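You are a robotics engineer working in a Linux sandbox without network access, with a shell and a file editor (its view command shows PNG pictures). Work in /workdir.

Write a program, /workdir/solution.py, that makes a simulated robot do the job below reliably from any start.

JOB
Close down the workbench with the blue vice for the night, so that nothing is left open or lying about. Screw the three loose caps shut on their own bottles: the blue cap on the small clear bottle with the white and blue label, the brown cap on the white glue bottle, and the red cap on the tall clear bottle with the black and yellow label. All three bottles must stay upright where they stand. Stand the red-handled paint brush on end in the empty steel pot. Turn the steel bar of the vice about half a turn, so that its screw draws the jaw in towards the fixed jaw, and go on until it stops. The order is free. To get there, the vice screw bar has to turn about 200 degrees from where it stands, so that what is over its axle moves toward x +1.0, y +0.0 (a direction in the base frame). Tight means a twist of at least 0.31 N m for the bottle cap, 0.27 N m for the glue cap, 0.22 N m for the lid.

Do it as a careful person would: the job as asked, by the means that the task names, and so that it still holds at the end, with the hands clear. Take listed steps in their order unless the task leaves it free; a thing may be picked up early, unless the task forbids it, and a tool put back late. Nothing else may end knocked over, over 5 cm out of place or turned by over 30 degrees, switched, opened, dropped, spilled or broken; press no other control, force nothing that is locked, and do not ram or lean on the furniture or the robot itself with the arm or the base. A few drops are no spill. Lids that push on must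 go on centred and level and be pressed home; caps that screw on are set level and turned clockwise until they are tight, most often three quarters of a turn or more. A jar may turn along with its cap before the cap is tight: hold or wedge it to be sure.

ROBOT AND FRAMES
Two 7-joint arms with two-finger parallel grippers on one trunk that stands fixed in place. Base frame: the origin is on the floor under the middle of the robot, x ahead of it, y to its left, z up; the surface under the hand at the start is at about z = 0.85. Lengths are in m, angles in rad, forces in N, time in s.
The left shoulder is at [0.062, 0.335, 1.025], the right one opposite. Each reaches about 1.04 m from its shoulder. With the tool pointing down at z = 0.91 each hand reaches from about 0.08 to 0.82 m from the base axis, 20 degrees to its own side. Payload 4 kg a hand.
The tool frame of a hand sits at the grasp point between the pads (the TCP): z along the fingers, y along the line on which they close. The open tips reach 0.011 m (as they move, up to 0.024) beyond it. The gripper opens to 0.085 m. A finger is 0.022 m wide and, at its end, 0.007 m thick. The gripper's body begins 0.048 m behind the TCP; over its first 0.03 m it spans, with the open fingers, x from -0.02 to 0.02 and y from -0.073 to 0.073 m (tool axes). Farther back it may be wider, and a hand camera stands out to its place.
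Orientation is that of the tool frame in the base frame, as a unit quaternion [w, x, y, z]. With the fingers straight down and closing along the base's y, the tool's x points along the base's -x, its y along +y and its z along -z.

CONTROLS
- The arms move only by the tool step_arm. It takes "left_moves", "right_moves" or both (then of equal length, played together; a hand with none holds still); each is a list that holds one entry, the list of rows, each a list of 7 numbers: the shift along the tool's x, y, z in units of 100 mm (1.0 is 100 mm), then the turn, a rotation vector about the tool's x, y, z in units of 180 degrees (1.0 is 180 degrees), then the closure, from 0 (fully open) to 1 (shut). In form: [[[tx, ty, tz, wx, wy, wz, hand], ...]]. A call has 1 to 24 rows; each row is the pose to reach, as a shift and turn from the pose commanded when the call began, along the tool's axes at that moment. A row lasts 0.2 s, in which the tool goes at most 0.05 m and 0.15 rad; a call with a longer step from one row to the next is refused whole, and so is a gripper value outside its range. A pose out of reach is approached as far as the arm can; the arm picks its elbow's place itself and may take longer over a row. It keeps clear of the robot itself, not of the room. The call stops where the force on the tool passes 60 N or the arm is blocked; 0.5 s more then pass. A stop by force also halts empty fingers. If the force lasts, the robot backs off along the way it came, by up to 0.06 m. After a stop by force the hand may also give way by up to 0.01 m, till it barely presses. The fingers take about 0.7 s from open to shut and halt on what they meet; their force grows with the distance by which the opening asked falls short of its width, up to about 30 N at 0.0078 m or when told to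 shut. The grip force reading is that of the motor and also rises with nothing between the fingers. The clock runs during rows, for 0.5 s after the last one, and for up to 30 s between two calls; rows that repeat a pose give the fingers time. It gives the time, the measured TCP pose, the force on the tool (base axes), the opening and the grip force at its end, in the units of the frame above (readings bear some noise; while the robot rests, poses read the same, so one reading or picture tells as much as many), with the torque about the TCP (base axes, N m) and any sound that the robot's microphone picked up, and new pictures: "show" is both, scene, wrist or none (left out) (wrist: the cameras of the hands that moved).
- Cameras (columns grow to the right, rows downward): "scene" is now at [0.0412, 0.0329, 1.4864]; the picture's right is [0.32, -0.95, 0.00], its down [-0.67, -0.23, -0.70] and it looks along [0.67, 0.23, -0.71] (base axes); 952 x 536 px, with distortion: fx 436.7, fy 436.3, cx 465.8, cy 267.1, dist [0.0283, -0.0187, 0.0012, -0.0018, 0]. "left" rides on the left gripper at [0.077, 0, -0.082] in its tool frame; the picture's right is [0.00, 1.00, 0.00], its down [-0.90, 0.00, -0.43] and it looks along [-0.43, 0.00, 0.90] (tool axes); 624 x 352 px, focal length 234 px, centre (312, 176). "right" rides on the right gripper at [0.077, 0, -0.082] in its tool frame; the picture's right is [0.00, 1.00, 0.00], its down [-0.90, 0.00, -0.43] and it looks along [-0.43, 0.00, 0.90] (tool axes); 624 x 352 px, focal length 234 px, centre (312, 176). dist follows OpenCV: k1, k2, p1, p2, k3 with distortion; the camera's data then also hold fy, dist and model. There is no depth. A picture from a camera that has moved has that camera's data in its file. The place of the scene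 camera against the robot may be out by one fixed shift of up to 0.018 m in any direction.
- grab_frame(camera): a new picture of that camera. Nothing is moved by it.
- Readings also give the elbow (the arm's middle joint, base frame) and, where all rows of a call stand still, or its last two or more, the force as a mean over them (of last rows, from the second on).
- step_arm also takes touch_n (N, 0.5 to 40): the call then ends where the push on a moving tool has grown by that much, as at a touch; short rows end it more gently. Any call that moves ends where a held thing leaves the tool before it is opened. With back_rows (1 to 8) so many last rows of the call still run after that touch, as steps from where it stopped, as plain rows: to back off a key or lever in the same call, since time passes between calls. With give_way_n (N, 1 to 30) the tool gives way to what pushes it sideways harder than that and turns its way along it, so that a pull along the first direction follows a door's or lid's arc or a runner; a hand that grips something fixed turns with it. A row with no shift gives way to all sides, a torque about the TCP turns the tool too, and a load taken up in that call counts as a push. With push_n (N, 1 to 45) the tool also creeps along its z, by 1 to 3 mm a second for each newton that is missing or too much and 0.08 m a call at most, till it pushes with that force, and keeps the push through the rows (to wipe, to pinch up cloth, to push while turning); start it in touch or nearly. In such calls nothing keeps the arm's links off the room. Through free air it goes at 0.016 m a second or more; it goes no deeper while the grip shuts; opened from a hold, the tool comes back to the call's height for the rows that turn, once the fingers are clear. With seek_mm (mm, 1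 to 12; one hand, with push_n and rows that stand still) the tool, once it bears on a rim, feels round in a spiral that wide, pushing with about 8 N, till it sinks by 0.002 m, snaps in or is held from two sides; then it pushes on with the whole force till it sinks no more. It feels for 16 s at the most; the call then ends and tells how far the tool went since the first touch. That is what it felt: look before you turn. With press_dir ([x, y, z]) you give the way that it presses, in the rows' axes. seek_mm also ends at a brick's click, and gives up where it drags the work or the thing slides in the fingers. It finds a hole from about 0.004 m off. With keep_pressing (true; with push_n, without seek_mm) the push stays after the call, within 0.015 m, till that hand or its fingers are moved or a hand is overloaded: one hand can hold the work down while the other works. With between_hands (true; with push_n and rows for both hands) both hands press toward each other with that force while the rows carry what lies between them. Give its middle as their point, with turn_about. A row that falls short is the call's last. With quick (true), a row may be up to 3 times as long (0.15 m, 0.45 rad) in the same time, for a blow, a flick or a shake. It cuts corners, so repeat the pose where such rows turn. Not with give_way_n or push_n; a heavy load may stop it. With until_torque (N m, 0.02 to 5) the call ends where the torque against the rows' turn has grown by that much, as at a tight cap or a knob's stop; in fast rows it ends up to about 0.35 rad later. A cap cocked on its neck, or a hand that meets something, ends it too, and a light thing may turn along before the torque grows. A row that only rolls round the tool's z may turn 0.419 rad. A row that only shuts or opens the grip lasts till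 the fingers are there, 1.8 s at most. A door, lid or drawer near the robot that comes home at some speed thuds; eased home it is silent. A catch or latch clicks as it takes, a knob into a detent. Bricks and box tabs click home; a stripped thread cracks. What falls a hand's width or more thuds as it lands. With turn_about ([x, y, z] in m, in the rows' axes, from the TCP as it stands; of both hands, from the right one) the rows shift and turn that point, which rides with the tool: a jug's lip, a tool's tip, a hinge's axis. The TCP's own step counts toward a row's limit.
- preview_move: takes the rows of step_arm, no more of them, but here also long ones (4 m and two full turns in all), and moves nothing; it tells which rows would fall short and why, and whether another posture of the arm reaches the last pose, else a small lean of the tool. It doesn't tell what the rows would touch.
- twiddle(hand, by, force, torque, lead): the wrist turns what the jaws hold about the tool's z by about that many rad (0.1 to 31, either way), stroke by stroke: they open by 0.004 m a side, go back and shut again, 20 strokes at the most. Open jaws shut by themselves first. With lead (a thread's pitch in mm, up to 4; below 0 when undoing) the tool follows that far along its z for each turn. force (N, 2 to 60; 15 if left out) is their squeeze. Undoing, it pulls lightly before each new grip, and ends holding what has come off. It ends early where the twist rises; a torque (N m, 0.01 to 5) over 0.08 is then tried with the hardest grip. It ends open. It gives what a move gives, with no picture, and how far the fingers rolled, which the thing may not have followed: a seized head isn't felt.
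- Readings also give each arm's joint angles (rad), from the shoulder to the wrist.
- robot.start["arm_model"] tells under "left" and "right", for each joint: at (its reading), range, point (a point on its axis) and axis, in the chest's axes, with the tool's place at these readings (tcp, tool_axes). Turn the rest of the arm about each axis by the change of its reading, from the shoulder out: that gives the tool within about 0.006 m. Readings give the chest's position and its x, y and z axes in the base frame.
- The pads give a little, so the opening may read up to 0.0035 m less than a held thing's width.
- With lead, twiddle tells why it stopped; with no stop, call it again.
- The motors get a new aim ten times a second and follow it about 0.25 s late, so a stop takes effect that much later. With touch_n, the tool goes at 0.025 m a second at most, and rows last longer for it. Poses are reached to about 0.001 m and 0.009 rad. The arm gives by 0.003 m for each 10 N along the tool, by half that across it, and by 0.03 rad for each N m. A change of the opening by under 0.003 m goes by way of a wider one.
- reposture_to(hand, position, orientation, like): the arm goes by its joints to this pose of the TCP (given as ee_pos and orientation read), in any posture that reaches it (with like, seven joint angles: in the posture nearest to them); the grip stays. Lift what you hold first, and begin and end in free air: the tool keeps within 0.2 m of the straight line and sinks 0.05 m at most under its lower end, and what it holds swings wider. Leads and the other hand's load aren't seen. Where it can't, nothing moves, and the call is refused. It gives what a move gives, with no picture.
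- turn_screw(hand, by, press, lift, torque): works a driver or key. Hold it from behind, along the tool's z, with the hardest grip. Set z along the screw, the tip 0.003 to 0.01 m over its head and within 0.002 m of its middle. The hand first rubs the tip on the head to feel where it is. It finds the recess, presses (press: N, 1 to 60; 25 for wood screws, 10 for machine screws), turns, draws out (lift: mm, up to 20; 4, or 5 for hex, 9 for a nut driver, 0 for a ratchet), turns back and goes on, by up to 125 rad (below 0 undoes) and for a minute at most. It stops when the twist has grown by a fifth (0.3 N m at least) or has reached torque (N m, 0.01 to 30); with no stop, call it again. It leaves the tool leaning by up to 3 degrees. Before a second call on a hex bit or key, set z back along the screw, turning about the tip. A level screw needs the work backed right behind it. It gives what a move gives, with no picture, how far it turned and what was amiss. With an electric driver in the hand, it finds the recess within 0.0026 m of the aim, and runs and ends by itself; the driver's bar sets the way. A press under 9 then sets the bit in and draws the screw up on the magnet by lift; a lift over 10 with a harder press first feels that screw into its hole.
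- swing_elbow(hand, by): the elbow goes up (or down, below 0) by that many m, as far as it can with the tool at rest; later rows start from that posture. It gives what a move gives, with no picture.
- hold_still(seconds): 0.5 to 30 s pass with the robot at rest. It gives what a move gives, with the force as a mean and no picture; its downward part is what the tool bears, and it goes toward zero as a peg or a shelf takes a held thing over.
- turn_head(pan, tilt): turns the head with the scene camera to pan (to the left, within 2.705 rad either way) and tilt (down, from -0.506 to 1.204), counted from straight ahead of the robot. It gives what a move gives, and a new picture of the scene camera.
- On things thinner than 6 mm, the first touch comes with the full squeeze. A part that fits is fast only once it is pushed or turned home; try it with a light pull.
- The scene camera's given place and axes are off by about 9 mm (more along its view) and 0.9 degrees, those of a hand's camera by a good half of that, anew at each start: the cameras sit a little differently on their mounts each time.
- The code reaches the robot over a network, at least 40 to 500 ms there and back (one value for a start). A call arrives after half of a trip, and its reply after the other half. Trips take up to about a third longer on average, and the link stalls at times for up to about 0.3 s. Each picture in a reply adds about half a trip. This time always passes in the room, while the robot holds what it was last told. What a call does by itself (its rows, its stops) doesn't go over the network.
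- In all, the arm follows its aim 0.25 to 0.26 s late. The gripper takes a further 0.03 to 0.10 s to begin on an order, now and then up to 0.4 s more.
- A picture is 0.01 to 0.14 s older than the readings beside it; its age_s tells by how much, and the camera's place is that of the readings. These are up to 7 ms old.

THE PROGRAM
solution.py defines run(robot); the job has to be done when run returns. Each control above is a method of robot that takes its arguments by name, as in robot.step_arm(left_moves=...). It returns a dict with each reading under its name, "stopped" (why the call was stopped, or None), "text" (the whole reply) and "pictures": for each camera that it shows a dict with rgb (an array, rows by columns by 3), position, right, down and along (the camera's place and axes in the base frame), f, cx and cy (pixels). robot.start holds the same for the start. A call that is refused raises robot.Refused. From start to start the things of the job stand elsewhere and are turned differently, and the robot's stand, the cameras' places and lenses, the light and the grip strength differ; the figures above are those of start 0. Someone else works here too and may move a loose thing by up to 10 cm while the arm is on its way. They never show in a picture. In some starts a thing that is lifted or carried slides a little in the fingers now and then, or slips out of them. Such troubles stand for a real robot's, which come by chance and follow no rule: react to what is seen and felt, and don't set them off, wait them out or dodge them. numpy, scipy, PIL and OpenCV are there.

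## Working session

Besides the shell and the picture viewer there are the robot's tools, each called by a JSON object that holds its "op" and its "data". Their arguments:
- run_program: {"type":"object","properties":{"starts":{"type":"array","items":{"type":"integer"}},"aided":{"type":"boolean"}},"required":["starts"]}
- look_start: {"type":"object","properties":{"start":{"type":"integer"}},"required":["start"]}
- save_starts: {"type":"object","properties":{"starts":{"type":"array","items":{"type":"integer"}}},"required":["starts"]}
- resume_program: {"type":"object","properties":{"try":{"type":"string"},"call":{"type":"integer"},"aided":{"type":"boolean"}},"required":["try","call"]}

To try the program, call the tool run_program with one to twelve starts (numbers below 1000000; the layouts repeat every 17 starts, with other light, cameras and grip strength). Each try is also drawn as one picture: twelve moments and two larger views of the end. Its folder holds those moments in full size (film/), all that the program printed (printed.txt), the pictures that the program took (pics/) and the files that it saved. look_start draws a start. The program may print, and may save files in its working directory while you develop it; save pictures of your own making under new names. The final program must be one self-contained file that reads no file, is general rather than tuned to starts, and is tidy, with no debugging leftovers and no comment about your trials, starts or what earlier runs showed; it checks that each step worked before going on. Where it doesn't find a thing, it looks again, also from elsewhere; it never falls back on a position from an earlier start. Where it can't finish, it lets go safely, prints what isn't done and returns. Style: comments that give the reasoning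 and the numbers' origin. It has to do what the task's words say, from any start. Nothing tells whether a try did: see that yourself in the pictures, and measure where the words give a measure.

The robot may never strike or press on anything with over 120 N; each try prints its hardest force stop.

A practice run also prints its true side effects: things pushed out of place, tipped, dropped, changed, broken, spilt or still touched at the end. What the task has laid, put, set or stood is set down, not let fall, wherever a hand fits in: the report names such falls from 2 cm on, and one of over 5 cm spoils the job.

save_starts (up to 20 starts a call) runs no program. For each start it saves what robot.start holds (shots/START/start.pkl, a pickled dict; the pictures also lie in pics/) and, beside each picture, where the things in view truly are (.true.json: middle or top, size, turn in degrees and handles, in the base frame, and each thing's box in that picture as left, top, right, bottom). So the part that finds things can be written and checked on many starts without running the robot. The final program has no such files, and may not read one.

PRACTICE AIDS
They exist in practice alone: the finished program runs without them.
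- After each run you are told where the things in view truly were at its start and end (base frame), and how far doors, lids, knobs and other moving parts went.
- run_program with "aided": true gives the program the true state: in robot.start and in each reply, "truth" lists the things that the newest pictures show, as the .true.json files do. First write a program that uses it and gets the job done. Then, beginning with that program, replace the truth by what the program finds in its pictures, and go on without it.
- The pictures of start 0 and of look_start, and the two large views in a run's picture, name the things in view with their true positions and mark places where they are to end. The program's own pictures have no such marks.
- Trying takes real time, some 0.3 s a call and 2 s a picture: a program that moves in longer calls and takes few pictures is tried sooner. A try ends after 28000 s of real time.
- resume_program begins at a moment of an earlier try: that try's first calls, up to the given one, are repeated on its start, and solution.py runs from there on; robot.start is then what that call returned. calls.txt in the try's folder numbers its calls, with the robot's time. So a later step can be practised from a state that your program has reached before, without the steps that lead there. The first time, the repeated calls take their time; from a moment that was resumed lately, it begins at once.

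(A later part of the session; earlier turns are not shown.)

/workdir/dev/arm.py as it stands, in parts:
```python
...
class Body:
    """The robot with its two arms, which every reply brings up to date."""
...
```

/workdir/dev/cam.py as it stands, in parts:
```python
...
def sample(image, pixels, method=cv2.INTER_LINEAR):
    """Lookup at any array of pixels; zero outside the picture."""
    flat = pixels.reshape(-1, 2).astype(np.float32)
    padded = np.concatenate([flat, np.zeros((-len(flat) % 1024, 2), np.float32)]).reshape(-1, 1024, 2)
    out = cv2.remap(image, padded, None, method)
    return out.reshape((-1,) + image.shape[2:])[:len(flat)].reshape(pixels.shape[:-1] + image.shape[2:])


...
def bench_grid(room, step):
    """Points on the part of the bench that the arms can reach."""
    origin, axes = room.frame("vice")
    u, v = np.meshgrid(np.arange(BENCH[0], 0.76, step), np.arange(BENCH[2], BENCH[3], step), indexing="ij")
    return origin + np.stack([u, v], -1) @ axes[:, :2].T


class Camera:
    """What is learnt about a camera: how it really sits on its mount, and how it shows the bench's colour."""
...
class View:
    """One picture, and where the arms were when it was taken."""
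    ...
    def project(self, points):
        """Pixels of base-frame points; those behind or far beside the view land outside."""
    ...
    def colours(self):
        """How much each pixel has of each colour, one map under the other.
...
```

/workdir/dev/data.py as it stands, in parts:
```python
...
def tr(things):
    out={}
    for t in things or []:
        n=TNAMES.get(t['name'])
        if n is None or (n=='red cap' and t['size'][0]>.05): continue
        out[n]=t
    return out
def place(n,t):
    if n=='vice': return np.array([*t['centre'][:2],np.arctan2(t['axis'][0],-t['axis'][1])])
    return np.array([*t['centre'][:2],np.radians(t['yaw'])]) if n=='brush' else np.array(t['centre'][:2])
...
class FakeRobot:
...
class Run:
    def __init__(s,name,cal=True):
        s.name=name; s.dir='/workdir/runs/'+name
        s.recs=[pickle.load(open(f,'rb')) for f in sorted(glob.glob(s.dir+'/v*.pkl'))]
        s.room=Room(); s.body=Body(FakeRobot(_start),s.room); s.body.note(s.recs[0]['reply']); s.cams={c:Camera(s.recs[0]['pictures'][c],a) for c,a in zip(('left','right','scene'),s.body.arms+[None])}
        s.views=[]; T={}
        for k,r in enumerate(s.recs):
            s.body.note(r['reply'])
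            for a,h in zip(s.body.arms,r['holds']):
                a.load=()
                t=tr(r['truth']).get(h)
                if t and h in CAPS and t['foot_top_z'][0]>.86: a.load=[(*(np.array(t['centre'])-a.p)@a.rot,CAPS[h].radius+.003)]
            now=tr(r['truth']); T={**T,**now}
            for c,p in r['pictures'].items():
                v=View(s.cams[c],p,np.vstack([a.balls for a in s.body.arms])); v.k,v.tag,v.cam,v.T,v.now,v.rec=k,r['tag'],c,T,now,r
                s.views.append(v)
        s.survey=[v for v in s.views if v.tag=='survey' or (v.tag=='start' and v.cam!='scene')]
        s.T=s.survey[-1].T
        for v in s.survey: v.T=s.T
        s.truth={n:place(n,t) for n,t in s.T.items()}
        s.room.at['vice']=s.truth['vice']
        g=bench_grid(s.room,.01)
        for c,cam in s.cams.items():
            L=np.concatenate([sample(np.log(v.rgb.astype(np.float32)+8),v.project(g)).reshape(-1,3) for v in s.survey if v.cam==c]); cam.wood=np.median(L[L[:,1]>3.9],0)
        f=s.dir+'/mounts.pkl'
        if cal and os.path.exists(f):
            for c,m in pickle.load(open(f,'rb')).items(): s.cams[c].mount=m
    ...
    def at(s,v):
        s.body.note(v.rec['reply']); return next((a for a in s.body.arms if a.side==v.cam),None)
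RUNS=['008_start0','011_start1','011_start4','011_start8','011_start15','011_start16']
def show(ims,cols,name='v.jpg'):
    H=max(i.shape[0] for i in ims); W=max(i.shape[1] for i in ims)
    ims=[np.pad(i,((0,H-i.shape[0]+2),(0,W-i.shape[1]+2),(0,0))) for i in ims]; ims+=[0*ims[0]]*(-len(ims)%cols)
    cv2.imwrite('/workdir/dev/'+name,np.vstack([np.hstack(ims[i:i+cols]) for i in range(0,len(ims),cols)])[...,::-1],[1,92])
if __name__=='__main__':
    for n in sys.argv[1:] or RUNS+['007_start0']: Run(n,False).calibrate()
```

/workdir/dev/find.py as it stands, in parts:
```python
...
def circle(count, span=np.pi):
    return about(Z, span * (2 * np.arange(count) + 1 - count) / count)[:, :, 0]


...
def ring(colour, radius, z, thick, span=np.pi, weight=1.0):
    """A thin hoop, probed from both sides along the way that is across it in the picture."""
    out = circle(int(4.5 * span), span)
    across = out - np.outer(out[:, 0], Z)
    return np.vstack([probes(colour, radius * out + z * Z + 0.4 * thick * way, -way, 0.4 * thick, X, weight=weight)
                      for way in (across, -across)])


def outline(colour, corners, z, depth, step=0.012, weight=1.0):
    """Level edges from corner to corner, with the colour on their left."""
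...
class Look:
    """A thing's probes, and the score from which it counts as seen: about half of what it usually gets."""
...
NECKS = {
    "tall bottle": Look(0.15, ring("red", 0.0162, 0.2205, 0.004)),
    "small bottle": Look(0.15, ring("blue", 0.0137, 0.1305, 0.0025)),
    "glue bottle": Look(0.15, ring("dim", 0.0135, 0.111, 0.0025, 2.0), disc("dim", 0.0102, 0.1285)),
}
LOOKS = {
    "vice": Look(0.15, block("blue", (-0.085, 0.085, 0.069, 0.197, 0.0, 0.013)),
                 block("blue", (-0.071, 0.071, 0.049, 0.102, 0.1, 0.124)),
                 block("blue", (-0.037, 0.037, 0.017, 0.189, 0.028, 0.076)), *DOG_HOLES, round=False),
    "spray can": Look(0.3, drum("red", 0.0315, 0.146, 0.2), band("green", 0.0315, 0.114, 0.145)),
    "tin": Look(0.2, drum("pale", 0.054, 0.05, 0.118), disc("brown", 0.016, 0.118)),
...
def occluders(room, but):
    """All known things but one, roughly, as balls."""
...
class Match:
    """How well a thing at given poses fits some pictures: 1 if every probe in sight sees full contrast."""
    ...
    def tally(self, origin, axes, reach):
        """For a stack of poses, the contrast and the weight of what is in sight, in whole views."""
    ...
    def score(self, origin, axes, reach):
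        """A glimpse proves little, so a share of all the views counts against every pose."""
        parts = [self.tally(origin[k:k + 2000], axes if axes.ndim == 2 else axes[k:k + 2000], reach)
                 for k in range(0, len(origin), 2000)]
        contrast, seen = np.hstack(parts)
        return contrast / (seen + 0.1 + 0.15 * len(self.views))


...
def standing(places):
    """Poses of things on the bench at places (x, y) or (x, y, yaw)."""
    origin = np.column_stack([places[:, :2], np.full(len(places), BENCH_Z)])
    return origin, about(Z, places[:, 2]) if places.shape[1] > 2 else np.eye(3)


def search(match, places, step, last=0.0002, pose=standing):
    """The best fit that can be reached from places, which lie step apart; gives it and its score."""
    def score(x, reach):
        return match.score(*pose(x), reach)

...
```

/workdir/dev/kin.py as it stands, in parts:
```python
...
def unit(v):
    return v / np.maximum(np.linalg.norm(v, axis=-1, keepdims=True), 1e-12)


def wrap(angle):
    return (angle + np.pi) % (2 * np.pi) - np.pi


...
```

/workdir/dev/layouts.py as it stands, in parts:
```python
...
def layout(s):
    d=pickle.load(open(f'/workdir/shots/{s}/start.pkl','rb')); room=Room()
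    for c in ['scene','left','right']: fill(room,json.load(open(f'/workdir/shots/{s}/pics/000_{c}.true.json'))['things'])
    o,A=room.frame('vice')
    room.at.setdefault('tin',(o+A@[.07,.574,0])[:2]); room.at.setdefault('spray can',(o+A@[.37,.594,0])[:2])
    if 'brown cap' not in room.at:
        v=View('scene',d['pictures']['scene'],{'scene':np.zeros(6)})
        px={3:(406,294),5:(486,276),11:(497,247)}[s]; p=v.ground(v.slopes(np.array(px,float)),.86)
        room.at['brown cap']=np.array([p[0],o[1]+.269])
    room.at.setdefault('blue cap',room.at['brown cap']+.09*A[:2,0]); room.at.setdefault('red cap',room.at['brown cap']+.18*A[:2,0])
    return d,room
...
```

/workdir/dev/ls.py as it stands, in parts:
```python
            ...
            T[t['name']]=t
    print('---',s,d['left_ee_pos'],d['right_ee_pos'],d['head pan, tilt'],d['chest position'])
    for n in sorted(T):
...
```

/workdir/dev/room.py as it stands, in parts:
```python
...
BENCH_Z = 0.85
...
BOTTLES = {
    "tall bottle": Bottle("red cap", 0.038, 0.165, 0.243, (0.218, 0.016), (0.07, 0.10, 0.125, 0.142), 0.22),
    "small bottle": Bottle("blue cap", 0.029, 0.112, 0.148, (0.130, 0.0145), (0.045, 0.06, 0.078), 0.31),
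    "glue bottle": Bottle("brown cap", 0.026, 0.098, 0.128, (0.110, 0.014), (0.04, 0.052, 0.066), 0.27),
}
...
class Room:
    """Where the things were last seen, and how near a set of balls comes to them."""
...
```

View /workdir/dev/v.jpg

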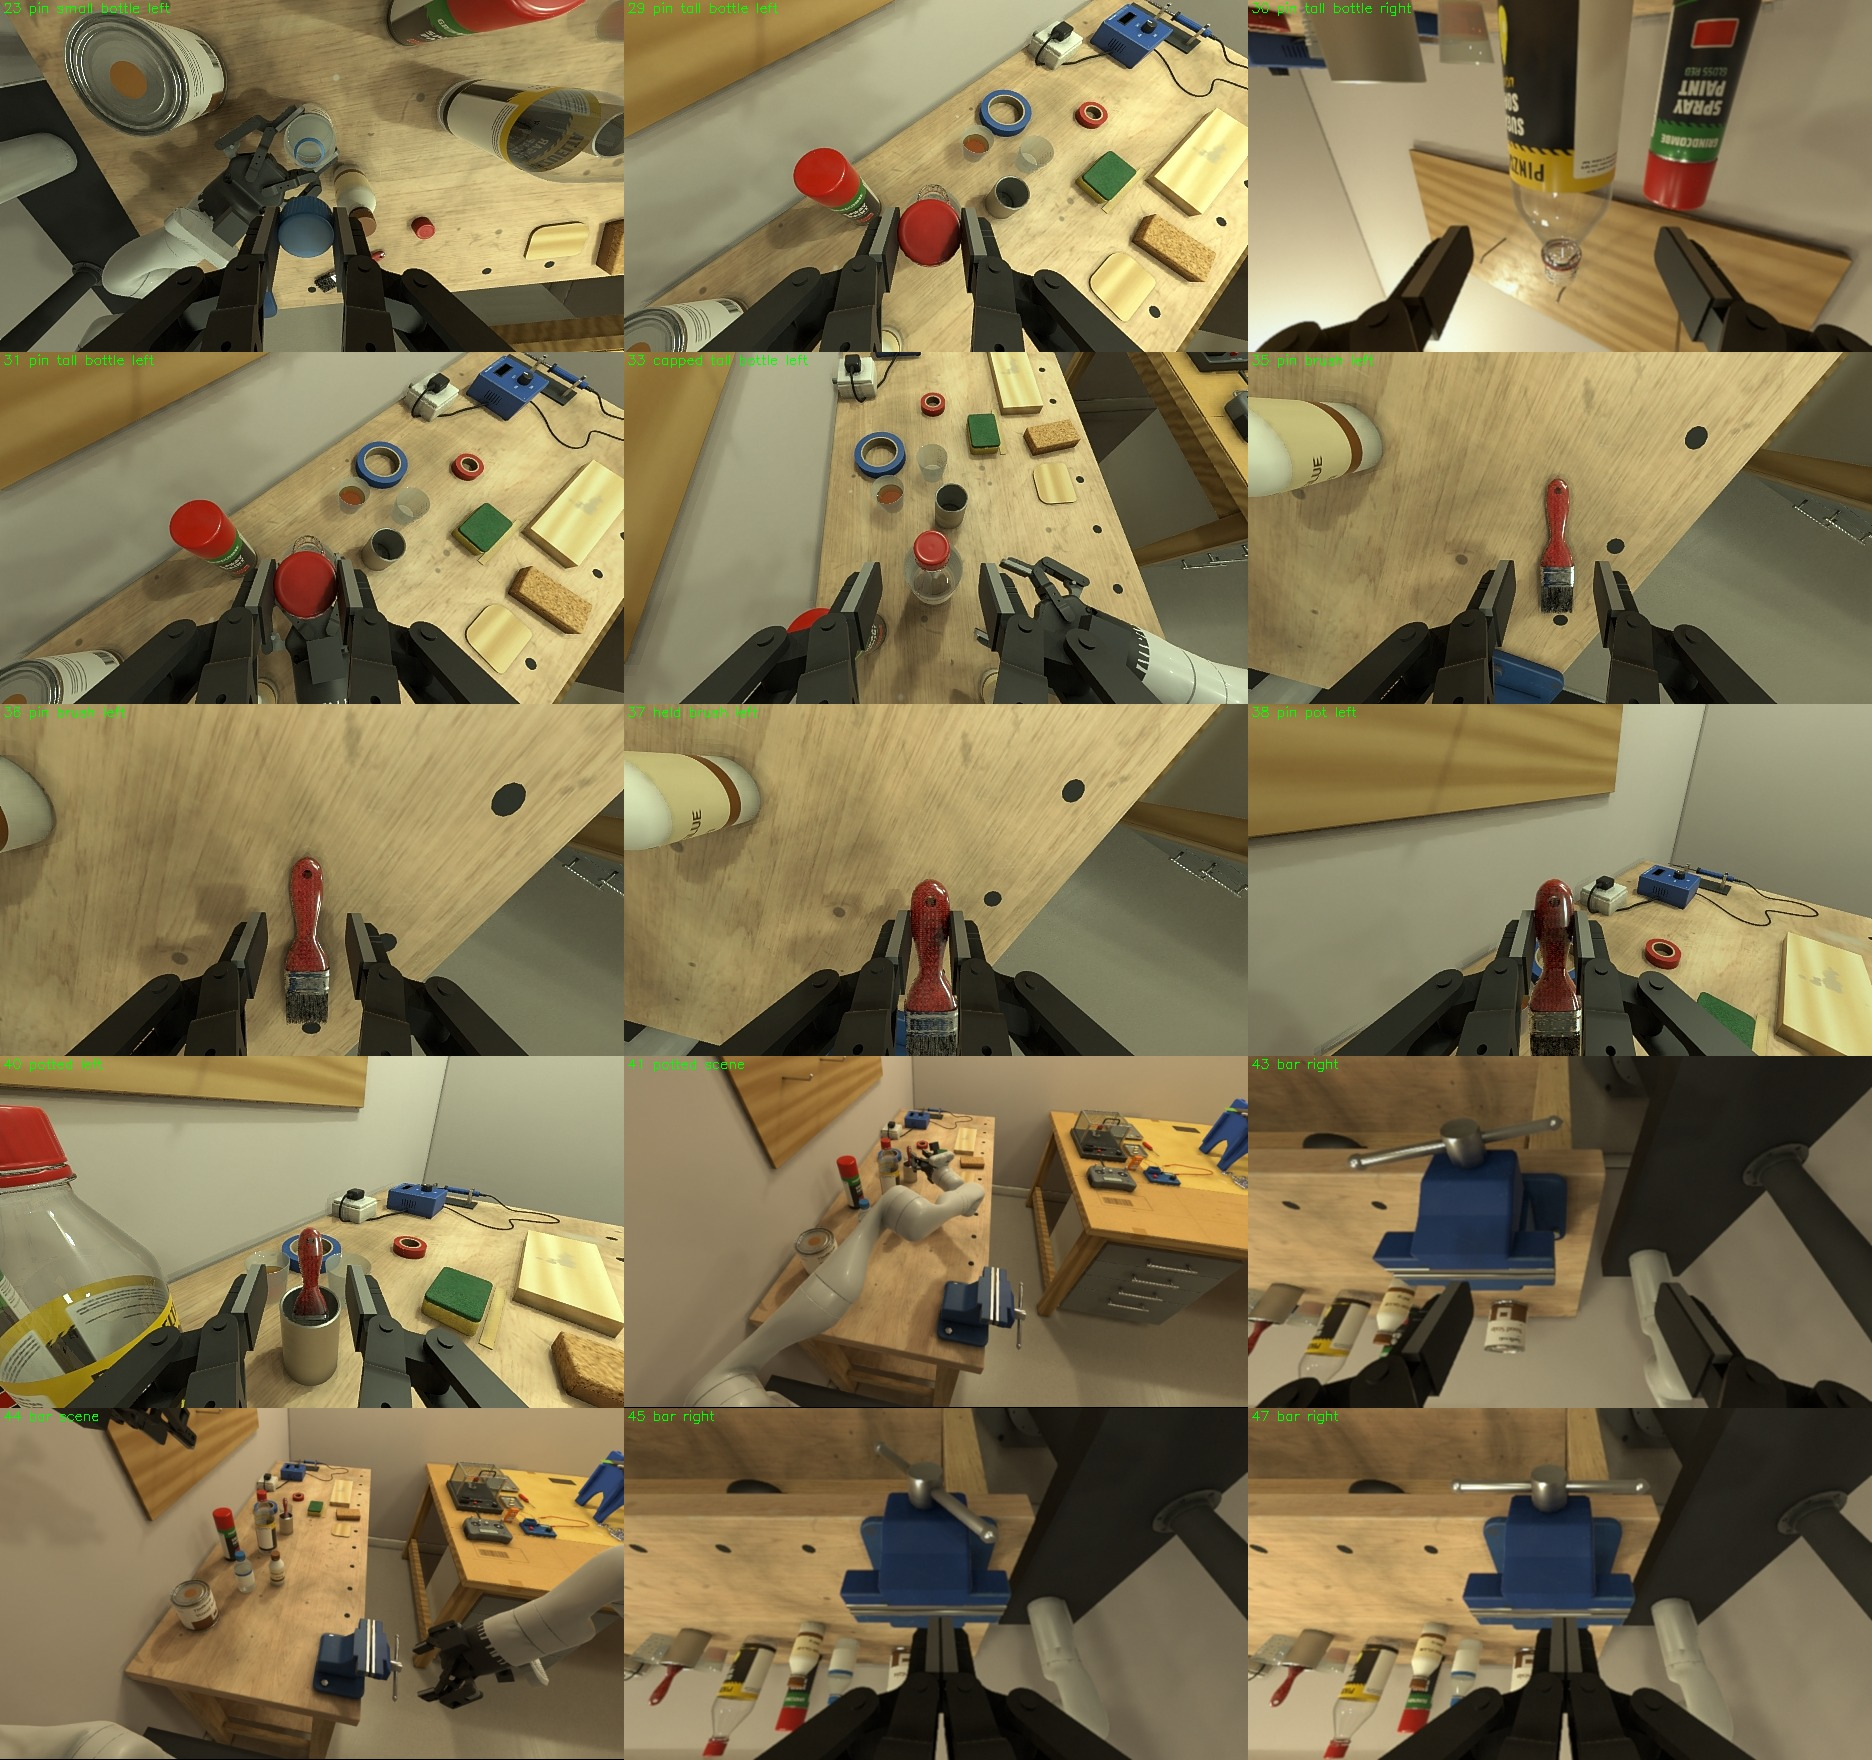

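```bash
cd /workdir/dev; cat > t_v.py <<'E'
from data import *
import json
WOOD=np.log(np.array([168,135,86],np.float32)+8)
def start(s):
    d=pickle.load(open(f'/workdir/shots/{s}/start.pkl','rb')); room=Room(); body=Body(FakeRobot(d),room); T={}
    for c in ['scene','left','right']: T.update(tr(json.load(open(f'/workdir/shots/{s}/pics/000_{c}.true.json'))['things']))
    views=[]
    for c,a in zip(('left','right','scene'),body.arms+[None]):
        cam=Camera(d['pictures'][c],a); cam.wood=WOOD
        views.append(View(cam,d['pictures'][c],np.vstack([a.balls for a in body.arms]))); views[-1].cam=c
    return d,room,body,T,views
def tint(views,colour,points):
    k=COLOURS.index(colour)
    return np.array([sample(v.colours[k*len(v.rgb):(k+1)*len(v.rgb)],v.project(points)) for v in views])
def find_vice(views):
    step=.02
    x,y=np.meshgrid(np.arange(-.2,1.1,step),np.arange(-.9,.9,step))
    P=np.array([(a,b,c) for a,b in zip(x.ravel(),y.ravel()) for c in np.arange(36)*np.pi/18])
    o,A=standing(P)
    pts=np.array([(0,.04,.08),(0,.13,.08),(.06,.14,.013),(-.06,.14,.013),(0,.18,.05)])
    b=tint(views,'blue',o[:,None]+pts@np.swapaxes(A,-1,-2)).mean(-1).max(0)
    P=P[np.argsort(-b)[:3000]]
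    m=Match(LOOKS['vice'],views)
    return search(m,P,step,.001),m,P
if __name__=='__main__':
  for s in list(range(17))+list(range(100,120)):
    d,room,body,T,views=start(s); t=time.time()
    (x,sc),m,P=find_vice(views); t=time.time()-t
    tv=place('vice',T['vice']); far=P[(np.linalg.norm(P[:,:2]-tv[:2],axis=1)>.06)|(np.abs(wrap(P[:,2]-tv[2]))>.6)]
    x2,s2=search(m,far,.02,.002)
    print(s,f'{sc:.2f} next {s2:.2f} {(wrap(x2-tv)*1000).round()} true {m.score(*standing(tv[None]),.002)[0]:.2f}',(wrap(x-tv)*1000).round(1),[round(Match(LOOKS['vice'],[v]).tally(*standing(tv[None]),0)[1][0],1) for v in views],f'{t:.1f}s',d['head pan, tilt'],flush=True)
E
OMP_NUM_THREADS=1 python3 t_v.py 2>&1 | sed 's/np.float64//g'
```

```text
0 0.11 next 0.07 [  -10.   252. -3142.] true 0.05 [-11.3 -14.7   0. ] [(1.0), (1.0), (1.0)] 0.7s [0.326, 0.792]
1 0.17 next 0.09 [   -3.   224. -3131.] true 0.15 [-2.5  1.5  0. ] [(1.0), (1.0), (1.0)] 0.7s [0.34, 0.819]
2 0.22 next 0.17 [  -0.  267. 3097.] true 0.13 [-5.   1.5  6.8] [(0.9), (0.9), (1.0)] 0.6s [0.417, 0.869]
3 0.17 next 0.08 [  -25.   194. -2888.] true 0.08 [-3.8 -6.  -6.8] [(0.9), (1.0), (0.9)] 0.6s [0.009, 0.775]
4 0.19 next 0.12 [  -13.   262. -3128.] true 0.12 [-3.8 -4.7 -6.8] [(0.9), (0.9), (1.0)] 0.6s [0.325, 0.822]
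5 0.17 next 0.10 [  12.  214. 3111.] true 0.08 [-2.5  6.5  0. ] [(0.9), (1.0), (1.0)] 0.6s [0.463, 0.805]
6 0.11 next 0.07 [  -78.   201. -2683.] true 0.10 [-6.3 -2.  13.7] [(1.0), (0.9), (1.0)] 0.6s [0.22, 0.789]
7 0.17 next 0.11 [    5.   272. -3114.] true 0.05 [10.   6.5  6.8] [(0.9), (1.0), (0.9)] 0.6s [0.548, 0.859]
8 0.15 next 0.12 [  150.   146. -3136.] true 0.07 [10.   3.5  5.1] [(1.0), (1.0), (1.0)] 0.6s [0.01, 0.826]
9 0.13 next 0.08 [  20.  199. 2916.] true 0.11 [-7.5 -6.   6.8] [(0.9), (1.0), (1.0)] 0.6s [0.143, 0.803]
10 0.20 next 0.09 [    2.   217. -3036.] true 0.07 [3.7 9.  0. ] [(0.9), (1.0), (0.9)] 0.6s [0.223, 0.792]
11 0.15 next 0.10 [  15.  194. 2981.] true 0.11 [ 5.  -8.5  6.8] [(0.9), (1.0), (0.9)] 0.6s [0.356, 0.902]
12 0.15 next 0.11 [    5.   267. -3114.] true 0.13 [ 5. -1.  0.] [(1.0), (0.9), (1.0)] 0.6s [0.265, 0.899]
13 0.17 next 0.09 [   -8.   187. -3142.] true 0.08 [-3.8 -3.5  6.8] [(1.0), (0.9), (1.0)] 0.6s [0.407, 0.864]
14 0.21 next 0.08 [  42.  197. 2697.] true 0.10 [-2.5 -6.  10.2] [(0.9), (0.9), (1.0)] 0.6s [-0.037, 0.745]
15 0.16 next 0.10 [   5.  262. 3083.] true 0.15 [ 1.2 -1.  13.7] [(0.9), (1.0), (0.9)] 0.6s [0.497, 0.822]
16 0.24 next 0.14 [   7.  259. 3114.] true 0.12 [ 5. -6.  0.] [(1.0), (1.0), (0.9)] 0.6s [-0.176, 0.812]
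100 0.20 next 0.13 [   -5.   272. -3142.] true 0.11 [-5.  4.  0.] [(0.9), (1.0), (0.9)] 0.6s [0.11, 0.86]
101 0.18 next 0.08 [  -65.   189. -2454.] true 0.12 [-3.8 -4.7  6.8] [(0.9), (1.0), (0.9)] 0.7s [-0.023, 0.742]
102 0.20 next 0.13 [    5.   267. -3142.] true 0.16 [ 5. -1.  0.] [(0.9), (1.0), (0.9)] 0.6s [0.103, 0.771]
103 0.26 next 0.14 [   -3.   269. -3142.] true 0.16 [-2.5  4.   6.8] [(0.9), (1.0), (1.0)] 0.6s [0.246, 0.806]
104 0.15 next 0.10 [   7.  262. 3128.] true 0.11 [ 6.2  1.5 20.5] [(0.9), (1.0), (0.9)] 0.6s [0.297, 0.864]
105 0.20 next 0.09 [   7.  207. 3039.] true 0.15 [-3.8  0.3 13.7] [(1.0), (1.0), (1.0)] 0.6s [0.356, 0.803]
106 0.12 next 0.09 [   5.  233. 3036.] true 0.08 [-11.3 -25.7   0. ] [(0.9), (0.9), (1.0)] 0.6s [0.204, 0.742]
107 0.20 next 0.10 [  10.  212. 3036.] true 0.16 [-2.5  2.8  0. ] [(0.8), (1.0), (0.9)] 0.5s [0.482, 0.852]
108 0.16 next 0.08 [ -115.    97. -1424.] true 0.10 [-3.8 -4.7  0. ] [(0.9), (0.9), (1.0)] 0.5s [0.012, 0.792]
109 0.19 next 0.13 [   -0.   259. -3142.] true 0.15 [ 1.2 -4.7 -6.8] [(0.7), (1.0), (1.0)] 0.5s [0.344, 0.965]
110 0.15 next 0.09 [    5.   166. -1699.] true 0.12 [-6.3 -4.  12. ] [(1.0), (0.5), (1.0)] 0.5s [0.194, 0.845]
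111 0.14 next 0.08 [  -30.   269. -2940.] true 0.13 [-0.  -2.2  6.8] [(1.0), (1.0), (0.9)] 0.5s [0.246, 0.827]
112 0.16 next 0.11 [ -100.   117. -1557.] true 0.10 [15.   5.3 20.4] [(0.7), (1.0), (0.9)] 0.5s [0.199, 0.833]
113 0.12 next 0.09 [   7.  219. 3063.] true 0.12 [ -2.5  14.  -27.4] [(0.9), (1.0), (1.0)] 0.5s [0.232, 0.77]
114 0.15 next 0.10 [  15.  189. 3046.] true 0.11 [ 5.  -8.5  6.8] [(0.9), (1.0), (0.9)] 0.5s [0.136, 0.906]
115 0.09 next 0.09 [ -133.   123. -1543.] true 0.08 [ -132.5   124.3 -1543.4] [(0.8), (0.9), (1.0)] 0.5s [-0.068, 0.78]
116 0.13 next 0.08 [   7.  199. 3101.] true 0.10 [ 8.7  2.8 27.4] [(1.0), (1.0), (0.9)] 0.5s [-0.01, 0.806]
117 0.15 next 0.11 [  -10.   267. -3087.] true 0.13 [-0.   2.8  6.8] [(0.9), (0.9), (1.0)] 0.6s [0.335, 0.895]
118 0.15 next 0.11 [  10.  192. 3087.] true 0.11 [ 6.2 -1.   6.8] [(1.0), (1.0), (1.0)] 0.5s [-0.213, 0.841]
119 0.16 next 0.09 [  12.  194. 2957.] true 0.12 [-1.3 -4.7  6.8] [(0.9), (1.0), (0.9)] 0.5s [0.323, 0.834]
```

```bash
cd /workdir/dev; cat > t_v2.py <<'E'
from t_v import *
E=[]
for s in list(range(17))+list(range(100,120)):
    d,room,body,T,views=start(s); tv=place('vice',T['vice']); out=[]
    for vs in ([views[2]],[views[1]],[views[0]]):
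        (x,sc),m,P=find_vice(vs)
        far=P[(np.linalg.norm(P[:,:2]-tv[:2],axis=1)>.06)|(np.abs(wrap(P[:,2]-tv[2]))>.6)]
        x2,s2=search(m,far,.02,.002)
        out.append(f'{sc:.2f}/{s2:.2f} {str((wrap(x-tv)*1000).round()):22}')
    room.at['vice']=tv; g=bench_grid(room,.01)
    W=[]
    for v in views:
        L=sample(np.log(v.rgb.astype(np.float32)+8),v.project(g)).reshape(-1,3); w=np.median(L[L[:,1]>3.9],0)-WOOD; W.append([w.mean(),w[0]-w[1],w[1]-w[2]])
    E.append(W)
    print(s,*out,flush=True)
E=np.array(E); print(E.min(0),E.max(0),sep='\n')
print(d['text'][:600])
E
OMP_NUM_THREADS=1 python3 t_v2.py 2>&1
```

```text
0 0.27/0.12 [-13. -16.   3.]       0.20/0.13 [4. 0. 7.]             0.17/0.17 [  -5.  253. 3135.]   
1 0.23/0.23 [14. 15.  0.]          0.14/0.14 [   -3.   212. -3142.] 0.24/0.14 [-3.  0. -7.]         
2 0.26/0.17 [-6.  3.  7.]          0.27/0.17 [-3. -3. 14.]          0.22/0.19 [-5.  4.  0.]         
3 0.30/0.18 [21. -6.  7.]          0.31/0.16 [-5. -7. -7.]          0.18/0.14 [-6.  3. 17.]         
4 0.22/0.17 [-14.  -6.   0.]       0.25/0.15 [ -6.  -2. -14.]       0.20/0.17 [ -4.  -5. -27.]      
5 0.25/0.15 [10.  8.  0.]          0.18/0.18 [   -6.   213. -3111.] 0.15/0.15 [  10.  194. 3087.]   
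6 0.23/0.23 [22. -2. -7.]          0.15/0.15 [  -75.   187. -2430.] 0.23/0.16 [-0. -8.  0.]         
7 0.21/0.10 [15.  8.  7.]          0.30/0.15 [10.  7. 14.]          0.27/0.20 [  1. -10.   7.]      
8 0.15/0.13 [ 10.  10. -22.]       0.27/0.17 [10.  5.  2.]          0.26/0.14 [ 9. -9.  5.]         
9 0.24/0.14 [-6. -7. 10.]          0.25/0.13 [ 9. -1.  7.]          0.18/0.13 [-0.  3. 10.]         
10 0.30/0.30 [25.  9. 10.]          0.28/0.16 [4. 9. 0.]             0.21/0.15 [  1.   2. -14.]      
11 0.27/0.12 [ 11. -12.   3.]       0.24/0.13 [-5. -7.  7.]          0.23/0.14 [-0.  3. -7.]         
12 0.25/0.25 [ 9. 14.  3.]          0.15/0.14 [   -9.   203. -3032.] 0.20/0.15 [-5. -5. -7.]         
13 0.21/0.20 [-8. -6. 14.]          0.23/0.14 [-4. -2.  7.]          0.23/0.13 [ -4. -11.  14.]      
14 0.27/0.16 [ 17. -11.  -7.]       0.15/0.15 [  -28.   198. -2823.] 0.34/0.23 [-3. -6. 14.]         
15 0.21/0.21 [ 22. -30.   3.]       0.25/0.11 [-0.  0.  7.]          0.27/0.13 [ 2. -7. -7.]         
16 0.22/0.21 [ 6. -3. -7.]          0.25/0.12 [ 5. -6.  0.]          0.25/0.16 [ 4. -7.  3.]         
100 0.25/0.18 [-20.   4.  -7.]       0.24/0.14 [-3.  4.  7.]          0.24/0.14 [-5.  3.  7.]         
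101 0.26/0.14 [-4. -6.  0.]          0.21/0.13 [-0.  4.  0.]          0.23/0.11 [-5. -5.  7.]         
102 0.23/0.13 [ 11.  -8. -10.]       0.28/0.15 [6. 0. 0.]             0.30/0.16 [ 4. -2. 14.]         
103 0.20/0.15 [-6.  4. 10.]          0.29/0.15 [-3.  3.  0.]          0.28/0.16 [-4.  5.  0.]         
104 0.19/0.12 [ -0.   3. -27.]       0.26/0.12 [4. 4. 7.]             0.29/0.21 [ 9. -6.  0.]         
105 0.26/0.15 [-5. -1. 17.]          0.15/0.15 [  -38.   205. -2793.] 0.26/0.14 [ 7.  0. 21.]         
106 0.28/0.17 [-11. -26.   0.]       0.27/0.13 [-0. -3. -7.]          0.16/0.14 [ -9.  11. -96.]      
107 0.15/0.12 [ -5.   4. -14.]       0.15/0.15 [  -26.   207. -2806.] 0.28/0.13 [ 1.  2. 34.]         
108 0.27/0.27 [24. -6.  3.]          0.16/0.15 [  -14.   200. -3077.] 0.20/0.14 [-1. -2. -3.]         
109 0.23/0.18 [ 7. -8.  0.]          0.23/0.15 [-0. -5. -7.]          0.28/0.17 [ 0. -2.  7.]         
110 0.17/0.12 [-21.  10.  -9.]       0.31/0.31 [  171.   190. -3075.] 0.23/0.12 [-1. -0. -2.]         
111 0.19/0.14 [-13.  23.  -7.]       0.28/0.15 [-3. -1.  0.]          0.24/0.15 [ 5. -2.  0.]         
112 0.32/0.31 [14.  7. 10.]          0.33/0.12 [-10.   2.   0.]       0.31/0.15 [  2. -10.  14.]      
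113 0.18/0.15 [-6. 17. 20.]          0.31/0.15 [-0.  2.  0.]          0.23/0.20 [  2. -11.   3.]      
114 0.20/0.14 [  6. -12. -14.]       0.24/0.12 [ 4.  3. -7.]          0.23/0.17 [-0. -7. -7.]         
115 0.19/0.17 [-21.  16. -14.]       0.18/0.18 [  -20.   208. -3070.] 0.24/0.18 [ 2. -6. 14.]         
116 0.24/0.17 [ 7. 13.  0.]          0.19/0.13 [ 4.  0. -7.]          0.16/0.11 [ -25.    0. -127.]   
117 0.23/0.17 [ -8.  -5. -10.]       0.25/0.15 [-0.  4.  0.]          0.17/0.15 [7. 4. 3.]            
118 0.26/0.25 [  1. -17. -17.]       0.25/0.16 [ 7. -1.  0.]          0.17/0.12 [ 7. -1. 14.]         
119 0.28/0.14 [-19.  -6.  -7.]       0.24/0.12 [-3. -3.  0.]          0.21/0.13 [ -5.   5. -17.]      
[[-0.2524 -0.1141 -0.0706]
 [-0.1551 -0.0962 -0.0693]
 [-0.2807 -0.0555 -0.0875]]
[[0.1267 0.0558 0.0282]
 [0.1134 0.0761 0.0334]
 [0.1528 0.0475 0.0315]]
time_s: 0.0
left_ee_pos: [0.2982, 0.2299, 1.2422]
left_orientation: [-0.001, 0.0, 1.0, 0.0]
left_ft_force: [0.0, -0.2, 0.1]
left_moment: [-0.01, 0.01, 0.03]
left_grip_width: 0.0853
left_grip_force: 0.0
left_joint angles: [1.241, -0.143, 0.679, 1.326, 0.096, 1.927, 2.608]
left_elbow: [0.0474, 0.3846, 1.4404]
right_ee_pos: [0.3705, -0.0657, 1.2042]
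right_orientation: [0.0, 0.0, 1.0, 0.0]
right_ft_force: [0.1, -0.1, -0.2]
right_moment: [-0.02, -0.02, 0.02]
right_grip_width: 0.085
right_grip_force: 0.1
right_joint angles: [0.635, 0.253, -0.101, 1.059, 0.026, 1.831, 2.417]
right_elbow: [0.1471, -0.
```

```bash
cd /workdir/dev; cat > t_v3.py <<'E'
from t_v import *
import find
base=LOOKS['vice'].rows
S={s:start(s) for s in list(range(17))+list(range(100,120))}
for tag,extra in (('edge',[outline("pale",[(0.7,0.071),(0.09,0.071)],0.0,0.03,0.03,2.0)]),):
  LOOKS['vice']=Look(.15,base,*extra,round=False); res=[]
  for s,(d,room,body,T,views) in S.items():
    tv=place('vice',T['vice']); out=[]
    for vs in ([views[2]],[views[1]],[views[0]]):
        (x,sc),m,P=find_vice(vs)
        far=P[(np.linalg.norm(P[:,:2]-tv[:2],axis=1)>.1)|(np.abs(wrap(P[:,2]-tv[2]))>.6)]
        x2,s2=search(m,far,.02,.002)
        out.append(f'{sc:.2f}/{s2:.2f} {str((wrap(x-tv)*1000).round()):22}')
    print(s,*out,flush=True)
E
OMP_NUM_THREADS=1 python3 t_v3.py 2>&1
```

```text
0 0.31/0.10 [-13. -16.   0.]       0.25/0.12 [ 2.  0. -6.]          0.14/0.14 [  -5.  252. 3130.]   
1 0.24/0.12 [14. 15.  0.]          0.22/0.12 [ -4.   3. -12.]       0.15/0.11 [ -16.   -5. -115.]   
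2 0.28/0.17 [-6.  4.  6.]          0.32/0.19 [-5. -1.  0.]          0.22/0.12 [-4.  4.  6.]         
3 0.31/0.15 [21. -6.  6.]          0.31/0.12 [ -5.  -7. -12.]       0.19/0.13 [-8.  4. 12.]         
4 0.29/0.14 [-13.  -7.   0.]       0.33/0.13 [ -5.  -3. -12.]       0.16/0.12 [ -16.   -6. -119.]   
5 0.24/0.11 [11.  8. 12.]          0.30/0.13 [-4.  7. -6.]          0.16/0.09 [  4.  -1. -12.]      
6 0.25/0.15 [ 22.  -2. -12.]       0.30/0.16 [-8. -1. -6.]          0.18/0.12 [ 1. -8. 12.]         
7 0.22/0.14 [17.  8. 24.]          0.25/0.10 [11.  8. 24.]          0.23/0.17 [ -0. -11.   0.]      
8 0.09/0.09 [ -18.  -23. -111.]    0.18/0.15 [10.  5. -7.]          0.27/0.14 [ 9. -8.  2.]         
9 0.22/0.09 [-6. -7.  8.]          0.25/0.13 [ 7. -1. -6.]          0.16/0.11 [ -4.   2. -36.]      
10 0.30/0.17 [24. 10.  2.]          0.33/0.11 [  2.  10. -12.]       0.19/0.12 [5. 2. 6.]            
11 0.26/0.08 [ 10. -12.  -6.]       0.29/0.09 [-6. -7. -6.]          0.21/0.12 [-1.  3. -9.]         
12 0.27/0.19 [ 9. 14.  0.]          0.29/0.12 [  1.   0. -12.]       0.15/0.11 [ -19.   -6. -119.]   
13 0.22/0.16 [-6. -8. 24.]          0.31/0.12 [-4. -2.  6.]          0.19/0.13 [ -5. -10.   0.]      
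14 0.32/0.08 [ 16. -11. -12.]       0.29/0.13 [ -6.   2. -18.]       0.30/0.19 [-3. -6.  6.]         
15 0.24/0.12 [ 21. -30.  -6.]       0.30/0.09 [-0.  0.  6.]          0.25/0.16 [  1.  -7. -12.]      
16 0.23/0.12 [ 6. -5. -6.]          0.20/0.11 [ 5. -5. -6.]          0.13/0.13 [   4.  259. 3124.]   
100 0.21/0.14 [-18.   5.   6.]       0.26/0.11 [-4.  3.  0.]          0.24/0.11 [-5.  3.  6.]         
101 0.23/0.12 [-5. -6. -6.]          0.17/0.10 [ 2.  5. 12.]          0.18/0.14 [-6. -5. -6.]         
102 0.26/0.11 [11. -8. -6.]          0.31/0.10 [ 5.  0. -6.]          0.25/0.14 [ 5. -2. 24.]         
103 0.20/0.12 [-6.  3. 12.]          0.28/0.12 [-4.  3. -6.]          0.28/0.12 [-4.  4.  0.]         
104 0.20/0.10 [ 2.  3. -6.]          0.30/0.18 [4. 3. 6.]             0.27/0.18 [ 9. -6. -6.]         
105 0.14/0.12 [ -0. -16.  53.]       0.26/0.14 [ -6.   2. -18.]       0.18/0.11 [ 9. -1. 36.]         
106 0.28/0.14 [-13. -24. -12.]       0.25/0.12 [ 1. -2.  6.]          0.19/0.12 [-9. 13. -6.]         
107 0.19/0.15 [-18.   4.   0.]       0.22/0.16 [  1.   4. -12.]       0.22/0.14 [ 1.  2. 36.]         
108 0.31/0.16 [24. -6.  0.]          0.25/0.13 [ -5.  -3. -12.]       0.19/0.12 [-3. -1. -3.]         
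109 0.21/0.14 [ 9. -8. 12.]          0.25/0.15 [ -0.  -5. -12.]       0.24/0.15 [ 2.  2. 36.]         
110 0.09/0.08 [-49. -30. -69.]       0.27/0.27 [  171.   190. -3072.] 0.29/0.11 [ 2. -3. -8.]         
111 0.15/0.07 [-9. 22. 18.]          0.24/0.12 [-3. -1.  0.]          0.12/0.12 [   5.  263. 3138.]   
112 0.32/0.18 [14.  7.  6.]          0.36/0.10 [-10.   2.  -6.]       0.30/0.13 [  1. -11.   0.]      
113 0.25/0.19 [-8. 17. 12.]          0.22/0.12 [-0.  2.  0.]          0.18/0.15 [ -5. -11. -56.]      
114 0.22/0.10 [  6. -12. -12.]       0.23/0.10 [4. 3. 0.]             0.17/0.12 [ -14.  -10. -121.]   
115 0.25/0.15 [-21.  16. -12.]       0.27/0.15 [-9.  2.  0.]          0.24/0.15 [ 1. -6. 12.]         
116 0.24/0.14 [ 7. 13.  6.]          0.18/0.11 [5. 3. 6.]             0.13/0.12 [ -25.   -1. -127.]   
117 0.26/0.12 [ -9.  -5. -12.]       0.28/0.13 [-1.  5. -6.]          0.16/0.12 [7. 4. 6.]            
118 0.24/0.13 [  1. -17. -18.]       0.28/0.13 [ 6. -2. -6.]          0.17/0.13 [ 6. -1.  6.]         
119 0.22/0.12 [-16.  -6.  12.]       0.29/0.11 [-3. -5. -6.]          0.19/0.11 [ -8.   4. -42.]      
```

```bash
cd /workdir/dev; cat > t_n.py <<'E'
from data import *
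name=sys.argv[1]; b=BOTTLES[name]; ims=[]
for n in RUNS:
    R=Run(n)
    for v in R.views:
        if v.tag=='pin '+name and name in v.T:
            xy=place(name,v.T[name]); top=np.append(xy,BENCH_Z+b.ring[0]+.008); c=v.project(top); d=np.linalg.norm(v.place()[0]-top)
            if not(20<c[0]<600 and 10<c[1]<340): continue
            s=6*d/.17; M=np.array([[s,0,130-s*c[0]],[0,s,130-s*c[1]]]); im=cv2.warpAffine(v.rgb,M,(260,260),flags=cv2.INTER_CUBIC)
            for z,r in ((b.ring[0],b.ring[1]),(b.top,b.ring[1]-.002)):
                for p in v.project(np.append(xy,BENCH_Z+z)+r*circle(12)): cv2.circle(im,tuple(int(round(k)) for k in M@[*p,1]),1,(0,255,0),-1)
            cv2.putText(im,f'{n[4:]} {v.k} {v.cam} {d:.2f}',(2,12),0,.4,(255,255,255)); ims.append(im)
show(ims,6)
E
OMP_NUM_THREADS=1 python3 t_n.py 'tall bottle'
```

```text
(no output)
```

View /workdir/dev/v.jpg

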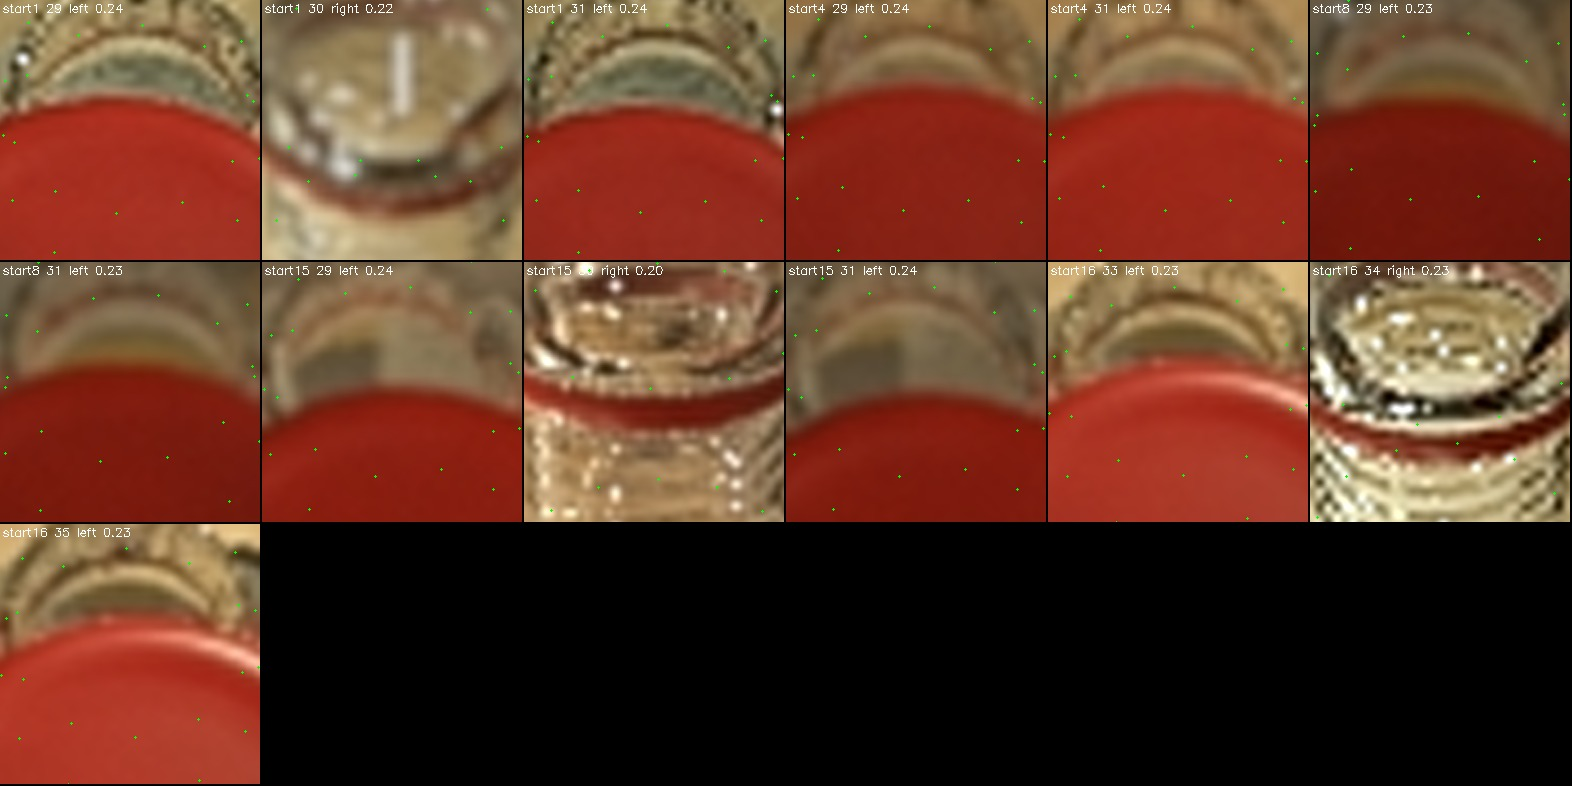

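```bash
cd /workdir/dev; cat > t_p.py <<'E'
from data import *
from collections import defaultdict
res=defaultdict(list)
def near(c,span,step,turn=0):
    g=np.arange(-span,span+1e-6,step)
    return c+np.array(list(product(g,g,*[np.arange(-turn,turn+1e-6,.1)]*(len(c)-2))))
for n in RUNS:
    R=Run(n); R.room.at.update(R.truth)
    for v in R.views:
        name=v.tag[4:]
        if not v.tag.startswith('pin ') or name not in v.now or name=='pot' or (sys.argv[1:] and name not in sys.argv[1:]): continue
        for k,t in v.T.items():
            if t['foot_top_z'][0]<.86 or k=='vice': R.room.at[k]=place(k,t)
            else: R.room.at.pop(k,None)
        T=place(name,v.now[name]); arm=R.at(v); role='turn' if v.rec['holds'][arm.side=='right'] else 'free'
        for tag,look in [('all',LOOKS[name])]+([('neck',NECKS[name])] if name in NECKS and role=='turn' else []):
            m=Match(look,[v],occluders(R.room,name)); t=time.time()
            x,s=search(m,near(T+.001,.012,.004,.2),.004)
            e=wrap(x-T); away=unit(np.append(T[:2],0)[:2]-v.place()[0][:2])
            res[name,role,tag].append(f"{e[:2]@away*1000:4.1f},{(away[0]*e[1]-away[1]*e[0])*1000:4.1f}"+(f",{np.degrees(e[2]):.1f}" if len(e)>2 else '')+f" s{s*100:.0f} v{m.tally(*standing(x[None]),0)[1][0]*10:.0f}")
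for k in sorted(res): print(k,' | '.join(res[k]))
E
OMP_NUM_THREADS=1 python3 t_p.py
```

```text
Traceback (most recent call last):
  File "/workdir/dev/t_p.py", line 13, in <module>
    if t['foot_top_z'][0]<.86 or k=='vice': R.room.at[k]=place(k,t)
       ~^^^^^^^^^^^^^^
KeyError: 'foot_top_z'
```

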